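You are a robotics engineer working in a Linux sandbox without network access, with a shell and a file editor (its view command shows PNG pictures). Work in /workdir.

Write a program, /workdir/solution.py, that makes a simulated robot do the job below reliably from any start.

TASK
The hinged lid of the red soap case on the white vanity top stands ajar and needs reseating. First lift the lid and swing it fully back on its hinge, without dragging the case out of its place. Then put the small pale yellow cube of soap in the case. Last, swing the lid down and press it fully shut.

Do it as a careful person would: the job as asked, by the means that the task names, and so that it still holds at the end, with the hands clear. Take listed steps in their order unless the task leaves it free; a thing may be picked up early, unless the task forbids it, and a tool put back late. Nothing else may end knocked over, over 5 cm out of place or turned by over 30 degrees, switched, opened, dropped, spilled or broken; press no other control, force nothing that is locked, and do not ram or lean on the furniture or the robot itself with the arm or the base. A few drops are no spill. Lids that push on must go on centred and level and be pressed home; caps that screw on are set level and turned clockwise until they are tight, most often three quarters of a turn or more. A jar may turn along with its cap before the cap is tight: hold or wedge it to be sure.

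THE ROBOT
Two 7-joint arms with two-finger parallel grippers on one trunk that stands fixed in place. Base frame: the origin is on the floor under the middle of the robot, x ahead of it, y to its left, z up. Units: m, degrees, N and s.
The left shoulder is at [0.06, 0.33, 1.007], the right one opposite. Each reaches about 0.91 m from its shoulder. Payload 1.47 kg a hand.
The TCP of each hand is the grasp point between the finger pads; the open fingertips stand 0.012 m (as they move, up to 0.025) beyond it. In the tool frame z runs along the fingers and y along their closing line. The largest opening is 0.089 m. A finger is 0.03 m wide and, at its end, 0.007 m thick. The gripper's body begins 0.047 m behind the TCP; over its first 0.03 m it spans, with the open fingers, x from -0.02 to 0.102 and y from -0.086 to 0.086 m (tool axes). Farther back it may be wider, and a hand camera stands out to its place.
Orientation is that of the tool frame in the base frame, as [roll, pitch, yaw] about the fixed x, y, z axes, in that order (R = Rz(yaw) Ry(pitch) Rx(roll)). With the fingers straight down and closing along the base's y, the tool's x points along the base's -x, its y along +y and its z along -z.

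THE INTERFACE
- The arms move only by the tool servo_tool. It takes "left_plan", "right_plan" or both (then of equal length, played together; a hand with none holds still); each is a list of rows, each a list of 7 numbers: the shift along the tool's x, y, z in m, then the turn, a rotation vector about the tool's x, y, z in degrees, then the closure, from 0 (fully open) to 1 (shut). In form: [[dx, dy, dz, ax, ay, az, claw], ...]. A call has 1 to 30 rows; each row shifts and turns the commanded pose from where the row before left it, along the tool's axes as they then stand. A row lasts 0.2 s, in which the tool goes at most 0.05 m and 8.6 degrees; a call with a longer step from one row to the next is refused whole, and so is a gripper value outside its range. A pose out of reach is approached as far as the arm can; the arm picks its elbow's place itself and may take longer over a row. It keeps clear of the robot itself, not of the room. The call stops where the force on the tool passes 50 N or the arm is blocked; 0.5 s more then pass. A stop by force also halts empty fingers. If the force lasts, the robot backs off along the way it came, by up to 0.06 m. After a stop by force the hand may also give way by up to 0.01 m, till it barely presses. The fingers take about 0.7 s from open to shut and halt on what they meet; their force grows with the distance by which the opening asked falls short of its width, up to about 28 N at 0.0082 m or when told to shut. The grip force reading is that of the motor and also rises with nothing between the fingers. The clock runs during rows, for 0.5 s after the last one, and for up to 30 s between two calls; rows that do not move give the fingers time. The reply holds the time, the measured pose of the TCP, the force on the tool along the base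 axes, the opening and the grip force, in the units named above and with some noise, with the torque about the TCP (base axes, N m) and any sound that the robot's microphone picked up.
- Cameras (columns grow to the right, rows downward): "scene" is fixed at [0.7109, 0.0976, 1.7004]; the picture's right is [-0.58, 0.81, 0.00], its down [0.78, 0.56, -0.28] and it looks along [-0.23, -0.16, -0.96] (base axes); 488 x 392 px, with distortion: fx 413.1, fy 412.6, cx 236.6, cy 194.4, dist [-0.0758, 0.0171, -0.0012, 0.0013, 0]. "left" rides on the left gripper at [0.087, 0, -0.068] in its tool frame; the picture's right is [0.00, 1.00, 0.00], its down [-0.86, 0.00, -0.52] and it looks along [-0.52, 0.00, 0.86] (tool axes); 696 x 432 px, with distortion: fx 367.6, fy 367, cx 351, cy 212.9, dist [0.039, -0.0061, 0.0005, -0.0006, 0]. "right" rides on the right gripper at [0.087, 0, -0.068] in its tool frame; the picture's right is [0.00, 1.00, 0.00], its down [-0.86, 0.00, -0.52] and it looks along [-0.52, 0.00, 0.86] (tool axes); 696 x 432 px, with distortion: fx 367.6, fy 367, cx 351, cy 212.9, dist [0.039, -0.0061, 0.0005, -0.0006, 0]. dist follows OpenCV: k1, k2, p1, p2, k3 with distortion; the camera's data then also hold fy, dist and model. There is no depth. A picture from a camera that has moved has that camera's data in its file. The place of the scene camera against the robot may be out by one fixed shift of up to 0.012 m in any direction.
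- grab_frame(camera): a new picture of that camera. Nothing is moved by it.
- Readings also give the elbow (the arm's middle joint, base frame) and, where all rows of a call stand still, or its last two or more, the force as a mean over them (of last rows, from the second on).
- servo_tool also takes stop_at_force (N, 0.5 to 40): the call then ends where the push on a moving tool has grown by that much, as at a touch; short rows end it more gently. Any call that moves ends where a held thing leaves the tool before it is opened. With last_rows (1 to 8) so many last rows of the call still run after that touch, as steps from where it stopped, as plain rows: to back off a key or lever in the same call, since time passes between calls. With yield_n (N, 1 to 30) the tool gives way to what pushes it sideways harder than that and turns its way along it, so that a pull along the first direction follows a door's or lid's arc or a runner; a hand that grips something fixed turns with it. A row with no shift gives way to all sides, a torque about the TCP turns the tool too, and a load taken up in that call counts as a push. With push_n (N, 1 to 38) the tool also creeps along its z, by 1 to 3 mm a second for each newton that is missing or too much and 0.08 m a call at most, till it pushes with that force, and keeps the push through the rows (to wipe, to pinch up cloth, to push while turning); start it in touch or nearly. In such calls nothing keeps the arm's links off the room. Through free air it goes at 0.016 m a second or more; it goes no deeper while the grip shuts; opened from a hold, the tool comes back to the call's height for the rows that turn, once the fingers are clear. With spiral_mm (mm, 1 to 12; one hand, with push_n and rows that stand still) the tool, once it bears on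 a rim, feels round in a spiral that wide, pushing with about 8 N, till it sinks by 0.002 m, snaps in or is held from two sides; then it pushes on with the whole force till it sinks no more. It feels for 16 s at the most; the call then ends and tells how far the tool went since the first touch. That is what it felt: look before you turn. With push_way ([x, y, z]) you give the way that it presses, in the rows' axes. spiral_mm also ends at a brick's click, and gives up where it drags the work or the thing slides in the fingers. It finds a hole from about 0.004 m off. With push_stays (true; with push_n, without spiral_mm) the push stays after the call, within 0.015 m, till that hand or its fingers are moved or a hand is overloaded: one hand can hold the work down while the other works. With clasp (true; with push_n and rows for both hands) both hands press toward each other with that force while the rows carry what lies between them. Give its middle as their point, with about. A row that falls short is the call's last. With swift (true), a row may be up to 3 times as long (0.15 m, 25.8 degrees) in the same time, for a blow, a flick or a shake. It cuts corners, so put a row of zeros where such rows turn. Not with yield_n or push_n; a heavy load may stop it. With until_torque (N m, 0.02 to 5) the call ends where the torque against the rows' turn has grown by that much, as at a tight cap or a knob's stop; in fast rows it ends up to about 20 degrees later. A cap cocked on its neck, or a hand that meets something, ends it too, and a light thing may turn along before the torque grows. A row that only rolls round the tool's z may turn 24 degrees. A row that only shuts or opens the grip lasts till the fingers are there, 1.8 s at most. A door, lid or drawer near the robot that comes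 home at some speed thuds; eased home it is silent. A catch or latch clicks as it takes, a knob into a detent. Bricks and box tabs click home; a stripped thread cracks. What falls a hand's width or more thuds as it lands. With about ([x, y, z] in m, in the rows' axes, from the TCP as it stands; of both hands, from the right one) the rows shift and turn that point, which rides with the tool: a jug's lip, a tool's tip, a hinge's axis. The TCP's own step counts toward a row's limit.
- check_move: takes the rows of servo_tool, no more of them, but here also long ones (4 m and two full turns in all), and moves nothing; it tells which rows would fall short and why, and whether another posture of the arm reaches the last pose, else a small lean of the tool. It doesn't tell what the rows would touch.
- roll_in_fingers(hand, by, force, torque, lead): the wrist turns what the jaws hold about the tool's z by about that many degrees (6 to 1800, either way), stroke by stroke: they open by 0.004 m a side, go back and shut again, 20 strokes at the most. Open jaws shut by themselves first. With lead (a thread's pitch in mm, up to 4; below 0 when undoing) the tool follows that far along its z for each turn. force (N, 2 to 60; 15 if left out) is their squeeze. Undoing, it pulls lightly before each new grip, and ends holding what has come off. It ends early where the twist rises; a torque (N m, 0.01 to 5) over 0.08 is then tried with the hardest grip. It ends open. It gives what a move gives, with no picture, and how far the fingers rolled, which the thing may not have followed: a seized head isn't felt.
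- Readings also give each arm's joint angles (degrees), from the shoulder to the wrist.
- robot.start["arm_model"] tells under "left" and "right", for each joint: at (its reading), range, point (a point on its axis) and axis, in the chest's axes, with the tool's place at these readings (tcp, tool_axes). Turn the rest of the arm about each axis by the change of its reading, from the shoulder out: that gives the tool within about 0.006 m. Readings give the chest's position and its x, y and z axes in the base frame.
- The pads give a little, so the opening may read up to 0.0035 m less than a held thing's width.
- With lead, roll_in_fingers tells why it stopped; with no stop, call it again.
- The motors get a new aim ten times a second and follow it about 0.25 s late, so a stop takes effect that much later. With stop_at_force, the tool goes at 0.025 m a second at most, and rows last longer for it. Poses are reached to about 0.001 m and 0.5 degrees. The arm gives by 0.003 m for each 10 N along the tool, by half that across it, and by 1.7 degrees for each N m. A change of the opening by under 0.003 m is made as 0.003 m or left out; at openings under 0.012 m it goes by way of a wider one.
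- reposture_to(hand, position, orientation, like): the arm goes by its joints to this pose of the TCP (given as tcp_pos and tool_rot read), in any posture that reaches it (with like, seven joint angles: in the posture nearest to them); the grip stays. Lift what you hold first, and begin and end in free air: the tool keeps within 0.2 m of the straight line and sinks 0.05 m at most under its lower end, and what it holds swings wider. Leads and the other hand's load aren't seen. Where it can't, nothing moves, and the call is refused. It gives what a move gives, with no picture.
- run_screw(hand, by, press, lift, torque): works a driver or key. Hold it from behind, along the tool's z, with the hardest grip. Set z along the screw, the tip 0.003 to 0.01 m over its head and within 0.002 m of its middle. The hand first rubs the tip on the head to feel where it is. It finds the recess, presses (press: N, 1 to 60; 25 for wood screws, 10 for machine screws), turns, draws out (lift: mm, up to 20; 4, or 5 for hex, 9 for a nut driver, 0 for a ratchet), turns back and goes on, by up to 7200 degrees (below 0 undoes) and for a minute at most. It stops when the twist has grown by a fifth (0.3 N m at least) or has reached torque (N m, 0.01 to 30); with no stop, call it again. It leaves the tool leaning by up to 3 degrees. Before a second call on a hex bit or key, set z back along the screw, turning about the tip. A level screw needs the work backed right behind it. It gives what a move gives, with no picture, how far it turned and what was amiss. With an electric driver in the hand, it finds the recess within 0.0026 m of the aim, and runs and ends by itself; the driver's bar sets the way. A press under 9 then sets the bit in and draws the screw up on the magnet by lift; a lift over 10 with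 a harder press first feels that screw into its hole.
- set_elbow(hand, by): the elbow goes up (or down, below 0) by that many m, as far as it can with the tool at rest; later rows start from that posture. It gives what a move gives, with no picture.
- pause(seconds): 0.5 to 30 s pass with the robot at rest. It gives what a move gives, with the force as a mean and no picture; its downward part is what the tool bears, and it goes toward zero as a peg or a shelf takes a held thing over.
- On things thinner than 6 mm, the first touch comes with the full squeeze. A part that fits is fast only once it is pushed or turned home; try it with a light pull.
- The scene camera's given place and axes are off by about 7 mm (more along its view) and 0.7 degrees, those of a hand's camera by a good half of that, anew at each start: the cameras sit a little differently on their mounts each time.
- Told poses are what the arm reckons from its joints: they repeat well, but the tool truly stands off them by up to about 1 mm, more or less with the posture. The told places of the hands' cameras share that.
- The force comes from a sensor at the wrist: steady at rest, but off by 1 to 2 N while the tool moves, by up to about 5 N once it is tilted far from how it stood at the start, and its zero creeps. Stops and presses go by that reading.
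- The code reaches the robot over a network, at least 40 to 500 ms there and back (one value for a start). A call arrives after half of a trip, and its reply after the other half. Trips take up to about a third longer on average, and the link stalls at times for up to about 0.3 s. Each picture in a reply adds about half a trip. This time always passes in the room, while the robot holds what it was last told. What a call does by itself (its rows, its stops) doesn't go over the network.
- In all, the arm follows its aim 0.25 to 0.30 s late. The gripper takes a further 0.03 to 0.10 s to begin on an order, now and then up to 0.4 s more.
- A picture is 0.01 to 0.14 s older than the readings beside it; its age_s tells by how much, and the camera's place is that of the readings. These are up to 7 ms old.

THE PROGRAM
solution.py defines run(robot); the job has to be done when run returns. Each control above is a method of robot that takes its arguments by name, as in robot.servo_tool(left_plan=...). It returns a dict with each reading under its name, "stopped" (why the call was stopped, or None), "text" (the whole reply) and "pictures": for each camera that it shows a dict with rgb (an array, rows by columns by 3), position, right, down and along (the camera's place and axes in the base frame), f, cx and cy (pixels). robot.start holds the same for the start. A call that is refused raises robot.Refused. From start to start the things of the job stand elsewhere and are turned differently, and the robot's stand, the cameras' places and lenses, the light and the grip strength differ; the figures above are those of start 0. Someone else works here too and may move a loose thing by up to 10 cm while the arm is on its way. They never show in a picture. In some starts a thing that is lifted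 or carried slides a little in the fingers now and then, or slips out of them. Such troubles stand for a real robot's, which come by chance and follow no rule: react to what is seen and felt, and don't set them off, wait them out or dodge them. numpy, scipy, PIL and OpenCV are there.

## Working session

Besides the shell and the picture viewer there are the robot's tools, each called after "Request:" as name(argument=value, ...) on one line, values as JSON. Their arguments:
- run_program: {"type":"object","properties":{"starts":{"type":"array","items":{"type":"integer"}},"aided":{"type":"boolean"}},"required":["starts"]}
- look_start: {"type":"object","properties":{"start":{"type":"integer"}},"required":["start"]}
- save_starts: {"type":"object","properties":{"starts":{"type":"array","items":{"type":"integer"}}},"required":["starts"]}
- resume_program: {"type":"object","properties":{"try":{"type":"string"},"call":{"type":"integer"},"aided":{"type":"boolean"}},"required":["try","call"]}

Start 0 reads:
t: 0.0
left_tcp_pos: [0.3516, 0.1724, 1.1017]
left_tool_rot: [-179.9, -0.1, 179.8]
left_ft_force: [0.0, 0.0, 0.0]
left_torque: [0.0, 0.0, 0.0]
left_opening: 0.0888
left_finger_force: 0.1
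left_joint angles: [62.4, -31.6, -24.3, 120.8, -12.3, 88.5, -138.5]
left_elbow: [0.0271, 0.4399, 1.282]
right_tcp_pos: [0.3651, -0.1442, 1.1226]
right_tool_rot: [-179.8, 0.2, 180.0]
right_ft_force: [0.0, 0.0, 0.0]
right_torque: [0.0, 0.0, 0.0]
right_opening: 0.0888
right_finger_force: 0.0
right_joint angles: [57.4, -24.1, -19.4, 113.2, -8.1, 89.6, -140.5]
right_elbow: [0.0339, -0.402, 1.295]
chest position: [-0.0001, 0.0001, 1.0071]
chest axes: [[1.0, -0.0002, 0.0], [0.0002, 1.0, 0.0], [0.0, 0.0, 1.0]]
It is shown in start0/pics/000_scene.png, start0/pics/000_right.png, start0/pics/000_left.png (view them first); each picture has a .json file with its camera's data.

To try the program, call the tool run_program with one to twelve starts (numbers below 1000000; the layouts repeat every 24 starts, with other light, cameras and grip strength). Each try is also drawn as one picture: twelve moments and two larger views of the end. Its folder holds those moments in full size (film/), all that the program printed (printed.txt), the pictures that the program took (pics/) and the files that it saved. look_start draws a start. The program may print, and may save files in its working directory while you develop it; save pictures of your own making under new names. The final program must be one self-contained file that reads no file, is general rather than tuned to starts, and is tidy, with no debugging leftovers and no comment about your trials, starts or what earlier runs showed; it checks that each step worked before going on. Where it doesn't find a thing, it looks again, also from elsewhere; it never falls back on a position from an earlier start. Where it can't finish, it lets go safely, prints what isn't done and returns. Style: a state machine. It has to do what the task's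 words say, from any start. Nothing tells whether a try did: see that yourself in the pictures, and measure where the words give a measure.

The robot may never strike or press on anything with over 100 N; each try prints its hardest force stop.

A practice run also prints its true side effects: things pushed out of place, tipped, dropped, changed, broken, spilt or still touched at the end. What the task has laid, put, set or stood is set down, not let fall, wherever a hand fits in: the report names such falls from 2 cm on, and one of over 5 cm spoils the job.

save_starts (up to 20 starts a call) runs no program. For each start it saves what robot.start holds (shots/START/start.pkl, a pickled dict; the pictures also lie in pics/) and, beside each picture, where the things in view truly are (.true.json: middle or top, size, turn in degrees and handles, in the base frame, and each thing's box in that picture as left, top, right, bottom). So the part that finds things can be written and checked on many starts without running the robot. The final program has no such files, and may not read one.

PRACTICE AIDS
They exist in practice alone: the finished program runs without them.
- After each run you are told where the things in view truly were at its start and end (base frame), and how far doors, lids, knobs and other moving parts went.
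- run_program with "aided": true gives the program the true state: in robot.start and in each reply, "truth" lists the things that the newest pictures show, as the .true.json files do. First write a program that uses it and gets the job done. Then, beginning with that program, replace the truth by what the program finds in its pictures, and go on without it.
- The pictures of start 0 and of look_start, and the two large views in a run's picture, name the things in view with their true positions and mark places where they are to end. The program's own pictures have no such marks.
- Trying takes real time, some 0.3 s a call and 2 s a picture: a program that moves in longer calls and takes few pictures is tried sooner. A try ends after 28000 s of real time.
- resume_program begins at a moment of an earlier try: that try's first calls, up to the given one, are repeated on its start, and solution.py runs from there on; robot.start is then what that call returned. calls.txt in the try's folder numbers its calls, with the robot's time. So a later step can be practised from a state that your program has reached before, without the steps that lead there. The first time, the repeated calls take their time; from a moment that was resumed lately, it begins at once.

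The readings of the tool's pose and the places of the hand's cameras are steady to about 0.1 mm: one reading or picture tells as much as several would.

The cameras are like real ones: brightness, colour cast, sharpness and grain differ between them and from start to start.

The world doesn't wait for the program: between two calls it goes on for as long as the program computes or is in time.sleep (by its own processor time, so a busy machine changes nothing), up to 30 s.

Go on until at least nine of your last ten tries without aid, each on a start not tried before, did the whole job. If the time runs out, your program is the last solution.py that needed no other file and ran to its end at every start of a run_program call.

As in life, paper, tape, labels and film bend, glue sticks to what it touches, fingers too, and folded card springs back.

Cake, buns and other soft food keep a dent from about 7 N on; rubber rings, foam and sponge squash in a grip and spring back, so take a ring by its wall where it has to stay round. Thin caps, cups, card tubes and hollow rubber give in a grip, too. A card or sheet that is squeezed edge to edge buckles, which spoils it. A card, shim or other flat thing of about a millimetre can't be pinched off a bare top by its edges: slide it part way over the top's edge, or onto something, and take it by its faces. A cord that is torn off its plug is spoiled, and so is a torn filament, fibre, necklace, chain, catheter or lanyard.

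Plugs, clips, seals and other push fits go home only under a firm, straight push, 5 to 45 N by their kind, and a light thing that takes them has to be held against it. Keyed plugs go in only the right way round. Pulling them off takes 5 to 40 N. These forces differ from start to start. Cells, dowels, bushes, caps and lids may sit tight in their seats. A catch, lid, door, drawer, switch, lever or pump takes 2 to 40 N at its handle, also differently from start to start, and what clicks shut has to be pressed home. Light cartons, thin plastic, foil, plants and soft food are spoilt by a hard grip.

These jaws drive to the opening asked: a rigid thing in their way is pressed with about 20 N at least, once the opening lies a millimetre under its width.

```bash
cd /workdir; ls -laR . | head -50; cat start0/pics/*.json
```

```text
.:
total 16
drwxr-xr-x  4 agent agent 4096 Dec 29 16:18 .
drwxr-xr-x 22 root  root  4096 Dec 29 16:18 ..
drwxr-xr-x  2 agent agent 4096 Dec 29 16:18 pics
drwxr-xr-x  3 agent agent 4096 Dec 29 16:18 start0

./pics:
total 8
drwxr-xr-x 2 agent agent 4096 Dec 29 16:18 .
drwxr-xr-x 4 agent agent 4096 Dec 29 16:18 ..

./start0:
total 12
drwxr-xr-x 3 agent agent 4096 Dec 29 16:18 .
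drwxr-xr-x 4 agent agent 4096 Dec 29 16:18 ..
drwxr-xr-x 2 agent agent 4096 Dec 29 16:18 pics

./start0/pics:
total 1072
drwxr-xr-x 2 agent agent   4096 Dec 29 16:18 .
drwxr-xr-x 3 agent agent   4096 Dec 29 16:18 ..
-rw-r--r-- 1 agent agent    275 Jan  1  1970 000_left.json
-rw-r--r-- 1 agent agent 390964 Jan  1  1970 000_left.png
-rw-r--r-- 1 agent agent    276 Jan  1  1970 000_right.json
-rw-r--r-- 1 agent agent 369694 Jan  1  1970 000_right.png
-rw-r--r-- 1 agent agent    277 Jan  1  1970 000_scene.json
-rw-r--r-- 1 agent agent 309363 Jan  1  1970 000_scene.png
{"position": [0.2652, 0.1722, 1.1702], "right": [0.0044, 1.0, -0.0002], "down": [0.8562, -0.0037, 0.5166], "along": [0.5166, -0.0024, -0.8562], "f": 367.6, "cx": 351.0, "cy": 212.9, "fy": 367.0, "dist": [0.039, -0.0061, 0.0005, -0.0006, 0], "model": "radial", "age_s": 0.021}{"position": [0.2785, -0.1434, 1.1906], "right": [-0.0005, 1.0, -0.0012], "down": [0.8534, 0.0011, 0.5214], "along": [0.5214, -0.0008, -0.8534], "f": 367.6, "cx": 351.0, "cy": 212.9, "fy": 367.0, "dist": [0.039, -0.0061, 0.0005, -0.0006, 0], "model": "radial", "age_s": 0.041}{"position": [0.7109, 0.0976, 1.7004], "right": [-0.5807, 0.8141, 0.0], "down": [0.7821, 0.5578, -0.2777], "along": [-0.2261, -0.1613, -0.9607], "f": 413.1, "cx": 236.6, "cy": 194.4, "fy": 412.6, "dist": [-0.0758, 0.0171, -0.0012, 0.0013, 0], "model": "radial", "age_s": 0.041}
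```

View /workdir/start0/pics/000_scene.png

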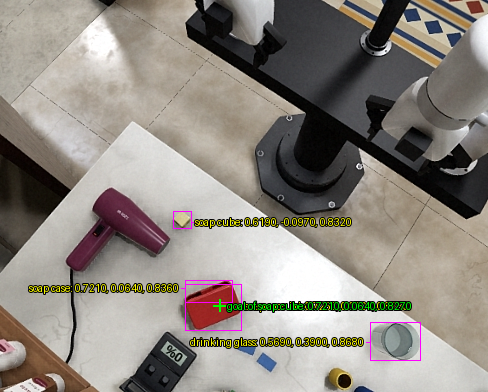

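View /workdir/start0/pics/000_right.png

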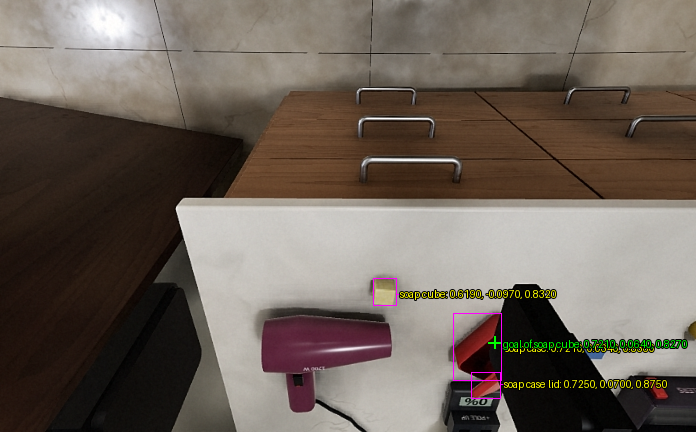

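View /workdir/start0/pics/000_left.png

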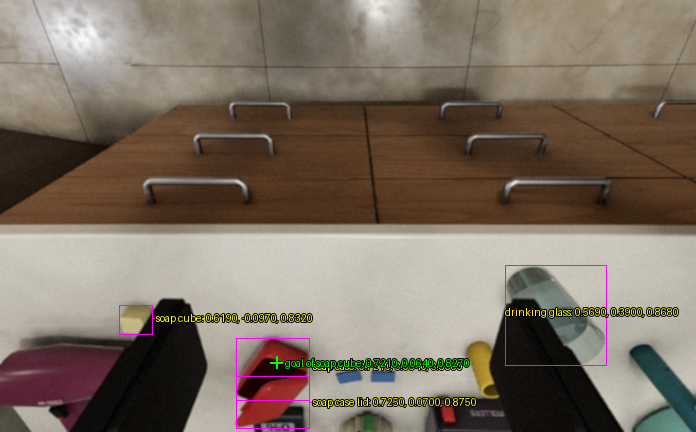

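Request:
save_starts(starts=[0,1,2,3,4,5,6,7,8,9,10,11])

```text
shots/0: start.pkl, pics/000_scene.true.json, pics/000_right.true.json, pics/000_left.true.json
shots/1: start.pkl, pics/000_scene.true.json, pics/000_right.true.json, pics/000_left.true.json
shots/2: start.pkl, pics/000_scene.true.json, pics/000_right.true.json, pics/000_left.true.json
shots/3: start.pkl, pics/000_scene.true.json, pics/000_right.true.json, pics/000_left.true.json
shots/4: start.pkl, pics/000_scene.true.json, pics/000_right.true.json, pics/000_left.true.json
shots/5: start.pkl, pics/000_scene.true.json, pics/000_right.true.json, pics/000_left.true.json
shots/6: start.pkl, pics/000_scene.true.json, pics/000_right.true.json, pics/000_left.true.json
shots/7: start.pkl, pics/000_scene.true.json, pics/000_right.true.json, pics/000_left.true.json
shots/8: start.pkl, pics/000_scene.true.json, pics/000_right.true.json, pics/000_left.true.json
shots/9: start.pkl, pics/000_scene.true.json, pics/000_right.true.json, pics/000_left.true.json
shots/10: start.pkl, pics/000_scene.true.json, pics/000_right.true.json, pics/000_left.true.json
shots/11: start.pkl, pics/000_scene.true.json, pics/000_right.true.json, pics/000_left.true.json
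```

```bash
cd /workdir; ls -R shots | head -40; cat shots/0/pics/*.true.json; python3 -c "
import pickle,pprint
d=pickle.load(open('shots/0/start.pkl','rb'))
for k,v in d.items():
    if k=='pictures':
        for c,p in v.items(): print(c,{a:(b if a!='rgb' else b.shape) for a,b in p.items()})
    else: print(k,':',v)
"; nproc; free -g; python3 -V; pip list 2>/dev/null
```

```text
shots:
0
1
10
11
2
3
4
5
6
7
8
9

shots/0:
pics
start.pkl

shots/0/pics:
000_left.json
000_left.png
000_left.true.json
000_right.json
000_right.png
000_right.true.json
000_scene.json
000_scene.png
000_scene.true.json

shots/1:
pics
start.pkl

shots/1/pics:
000_left.json
000_left.png
000_left.true.json
000_right.json
000_right.png
000_right.true.json
{"time_s": 0.0, "things": [{"name": "soap case lid", "centre": [0.725, 0.07, 0.875], "handles": [[0.707, 0.041, 0.891]], "moves": "turns", "axis": [-0.85, 0.53, 0.0], "pivot": [0.739, 0.093, 0.853], "now": 29.8, "shut_open": [0.0, 130.0], "box": [236, 376, 309, 428]}, {"name": "soap cube", "centre": [0.619, -0.097, 0.832], "size": [0.027, 0.027, 0.024], "yaw": 85.0, "tilt": 0, "foot_top_z": [0.82, 0.844], "box": [119, 305, 152, 334]}, {"name": "soap case", "centre": [0.721, 0.064, 0.836], "size": [0.1, 0.068, 0.032], "yaw": -32.0, "tilt": 0, "foot_top_z": [0.82, 0.852], "box": [236, 338, 309, 400]}, {"name": "drinking glass", "centre": [0.569, 0.39, 0.868], "size": [0.068, 0.066, 0.095], "yaw": -90.0, "tilt": 0, "foot_top_z": [0.82, 0.915], "box": [505, 265, 606, 365]}]}{"time_s": 0.0, "things": [{"name": "soap case lid", "centre": [0.725, 0.07, 0.875], "handles": [[0.707, 0.041, 0.891]], "moves": "turns", "axis": [-0.85, 0.53, 0.0], "pivot": [0.739, 0.093, 0.853], "now": 29.8, "shut_open": [0.0, 130.0], "box": [471, 372, 500, 398]}, {"name": "soap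 cube", "centre": [0.619, -0.097, 0.832], "size": [0.027, 0.027, 0.024], "yaw": 85.0, "tilt": 0, "foot_top_z": [0.82, 0.844], "box": [373, 278, 396, 305]}, {"name": "soap case", "centre": [0.721, 0.064, 0.836], "size": [0.1, 0.068, 0.032], "yaw": -32.0, "tilt": 0, "foot_top_z": [0.82, 0.852], "box": [453, 313, 501, 380]}, {"name": "drinking glass", "centre": [0.569, 0.39, 0.868], "size": [0.068, 0.066, 0.095], "yaw": -90.0, "tilt": 0, "foot_top_z": [0.82, 0.915]}]}{"time_s": 0.0, "things": [{"name": "soap case lid", "centre": [0.725, 0.07, 0.875], "handles": [[0.707, 0.041, 0.891]], "moves": "turns", "axis": [-0.85, 0.53, 0.0], "pivot": [0.739, 0.093, 0.853], "now": 29.8, "shut_open": [0.0, 130.0], "box": [185, 284, 241, 330]}, {"name": "soap cube", "centre": [0.619, -0.097, 0.832], "size": [0.027, 0.027, 0.024], "yaw": 85.0, "tilt": 0, "foot_top_z": [0.82, 0.844], "box": [173, 211, 191, 228]}, {"name": "soap case", "centre": [0.721, 0.064, 0.836], "size": [0.1, 0.068, 0.032], "yaw": -32.0, "tilt": 0, "foot_top_z": [0.82, 0.852], "box": [185, 280, 232, 302]}, {"name": "drinking glass", "centre": [0.569, 0.39, 0.868], "size": [0.068, 0.066, 0.095], "yaw": -90.0, "tilt": 0, "foot_top_z": [0.82, 0.915], "box": [370, 322, 420, 360]}]}stopped : None
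text : t: 0.0
left_tcp_pos: [0.3516, 0.1724, 1.1017]
left_tool_rot: [-179.9, -0.1, 179.8]
left_ft_force: [0.0, 0.0, 0.0]
left_torque: [0.0, 0.0, 0.0]
left_opening: 0.0888
left_finger_force: 0.1
left_joint angles: [62.4, -31.6, -24.3, 120.8, -12.3, 88.5, -138.5]
left_elbow: [0.0271, 0.4399, 1.282]
right_tcp_pos: [0.3651, -0.1442, 1.1226]
right_tool_rot: [-179.8, 0.2, 180.0]
right_ft_force: [0.0, 0.0, 0.0]
right_torque: [0.0, 0.0, 0.0]
right_opening: 0.0888
right_finger_force: 0.0
right_joint angles: [57.4, -24.1, -19.4, 113.2, -8.1, 89.6, -140.5]
right_elbow: [0.0339, -0.402, 1.295]
chest position: [-0.0001, 0.0001, 1.0071]
chest axes: [[1.0, -0.0002, 0.0], [0.0002, 1.0, 0.0], [0.0, 0.0, 1.0]]
t : 0.0
left_tcp_pos : [0.3516, 0.1724, 1.1017]
left_tool_rot : [-179.9, -0.1, 179.8]
left_ft_force : [0.0, 0.0, 0.0]
left_torque : [0.0, 0.0, 0.0]
left_opening : 0.0888
left_finger_force : 0.1
left_joint angles : [62.4, -31.6, -24.3, 120.8, -12.3, 88.5, -138.5]
left_elbow : [0.0271, 0.4399, 1.282]
right_tcp_pos : [0.3651, -0.1442, 1.1226]
right_tool_rot : [-179.8, 0.2, 180.0]
right_ft_force : [0.0, 0.0, 0.0]
right_torque : [0.0, 0.0, 0.0]
right_opening : 0.0888
right_finger_force : 0.0
right_joint angles : [57.4, -24.1, -19.4, 113.2, -8.1, 89.6, -140.5]
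right_elbow : [0.0339, -0.402, 1.295]
chest position : [-0.0001, 0.0001, 1.0071]
chest axes : [[1.0, -0.0002, 0.0], [0.0002, 1.0, 0.0], [0.0, 0.0, 1.0]]
scene {'position': array([0.7109, 0.0976, 1.7004]), 'right': array([-0.5807,  0.8141,  0.    ]), 'down': array([ 0.7821,  0.5578, -0.2777]), 'along': array([-0.2261, -0.1613, -0.9607]), 'f': 413.1, 'cx': 236.6, 'cy': 194.4, 'fy': 412.6, 'dist': array([-0.0758,  0.0171, -0.0012,  0.0013,  0.    ]), 'model': 'radial', 'age_s': 0.041, 'rgb': (392, 488, 3)}
right {'position': array([ 0.2785, -0.1434,  1.1906]), 'right': array([-5.0e-04,  1.0e+00, -1.2e-03]), 'down': array([0.8534, 0.0011, 0.5214]), 'along': array([ 5.214e-01, -8.000e-04, -8.534e-01]), 'f': 367.6, 'cx': 351.0, 'cy': 212.9, 'fy': 367.0, 'dist': array([ 0.039 , -0.0061,  0.0005, -0.0006,  0.    ]), 'model': 'radial', 'age_s': 0.041, 'rgb': (432, 696, 3)}
left {'position': array([0.2652, 0.1722, 1.1702]), 'right': array([ 4.4e-03,  1.0e+00, -2.0e-04]), 'down': array([ 0.8562, -0.0037,  0.5166]), 'along': array([ 0.5166, -0.0024, -0.8562]), 'f': 367.6, 'cx': 351.0, 'cy': 212.9, 'fy': 367.0, 'dist': array([ 0.039 , -0.0061,  0.0005, -0.0006,  0.    ]), 'model': 'radial', 'age_s': 0.021, 'rgb': (432, 696, 3)}
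arm_model : {'left': {'at': [62.44, -31.6, -24.34, 120.76, -12.34, 88.52, -138.54], 'range': [[-175.0, 175.0], [-116.0, 118.0], [-175.0, 175.0], [-3.0, 181.0], [-175.0, 175.0], [-95.0, 178.0], [-175.0, 175.0]], 'point': [[0.06, 0.33, 0.0], [0.06, 0.33, 0.0], [-0.011, 0.4661, 0.2496], [0.027, 0.44, 0.2746], [0.2952, 0.2235, 0.3416], [0.2952, 0.2235, 0.3416], [0.3519, 0.1727, 0.2446]], 'axis': [[0.0, 0.0, -1.0], [0.8865, 0.4627, 0.0], [0.2425, -0.4645, -0.8517], [0.6453, 0.7328, -0.2159], [-0.7465, 0.6649, 0.0254], [0.6651, 0.7468, -0.0023], [0.0011, 0.0021, 1.0]], 'slides': [False, False, False, False, False, False, False], 'tcp': [0.3517, 0.1724, 0.0948], 'tool_axes': [[-1.0, 0.004, 0.0011], [0.004, 1.0, -0.0021], [-0.0011, -0.0021, -1.0]]}, 'right': {'at': [57.36, -24.12, -19.41, 113.25, -8.09, 89.57, -140.47], 'range': [[-175.0, 175.0], [-116.0, 118.0], [-175.0, 175.0], [-3.0, 181.0], [-175.0, 175.0], [-95.0, 178.0], [-175.0, 175.0]], 'point': [[0.06, -0.33, 0.0], [0.06, -0.33, 0.0], [-0.0046, -0.4308, 0.2674], [0.0345, -0.4022, 0.2877], [0.3055, -0.1917, 0.3623], [0.3055, -0.1917, 0.3623], [0.3645, -0.1436, 0.2654]], 'axis': [[0.0, 0.0, 1.0], [-0.8421, 0.5393, 0.0], [-0.2204, -0.3441, 0.9127], [-0.6307, 0.7641, 0.1358], [0.7707, 0.6372, -0.0062], [-0.6372, 0.7707, -0.005], [0.0042, -0.003, -1.0]], 'slides': [False, False, False, False, False, False, False], 'tcp': [0.3651, -0.144, 0.1156], 'tool_axes': [[-1.0, -0.001, -0.0042], [-0.001, 1.0, -0.003], [0.0042, -0.003, -1.0]]}}
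2
               total        used        free      shared  buff/cache   available
Mem:               3           0           3           0           0           3
Swap:              0           0           0
Python 3.13.15
```

Request:
save_starts(starts=[12,13,14,15,16,17,18,19,20,21,22,23])

```text
shots/12: start.pkl, pics/000_scene.true.json, pics/000_right.true.json, pics/000_left.true.json
shots/13: start.pkl, pics/000_scene.true.json, pics/000_right.true.json, pics/000_left.true.json
shots/14: start.pkl, pics/000_scene.true.json, pics/000_right.true.json, pics/000_left.true.json
shots/15: start.pkl, pics/000_scene.true.json, pics/000_right.true.json, pics/000_left.true.json
shots/16: start.pkl, pics/000_scene.true.json, pics/000_right.true.json, pics/000_left.true.json
shots/17: start.pkl, pics/000_scene.true.json, pics/000_right.true.json, pics/000_left.true.json
shots/18: start.pkl, pics/000_scene.true.json, pics/000_right.true.json, pics/000_left.true.json
shots/19: start.pkl, pics/000_scene.true.json, pics/000_right.true.json, pics/000_left.true.json
shots/20: start.pkl, pics/000_scene.true.json, pics/000_right.true.json, pics/000_left.true.json
shots/21: start.pkl, pics/000_scene.true.json, pics/000_right.true.json, pics/000_left.true.json
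shots/22: start.pkl, pics/000_scene.true.json, pics/000_right.true.json, pics/000_left.true.json
shots/23: start.pkl, pics/000_scene.true.json, pics/000_right.true.json, pics/000_left.true.json
```

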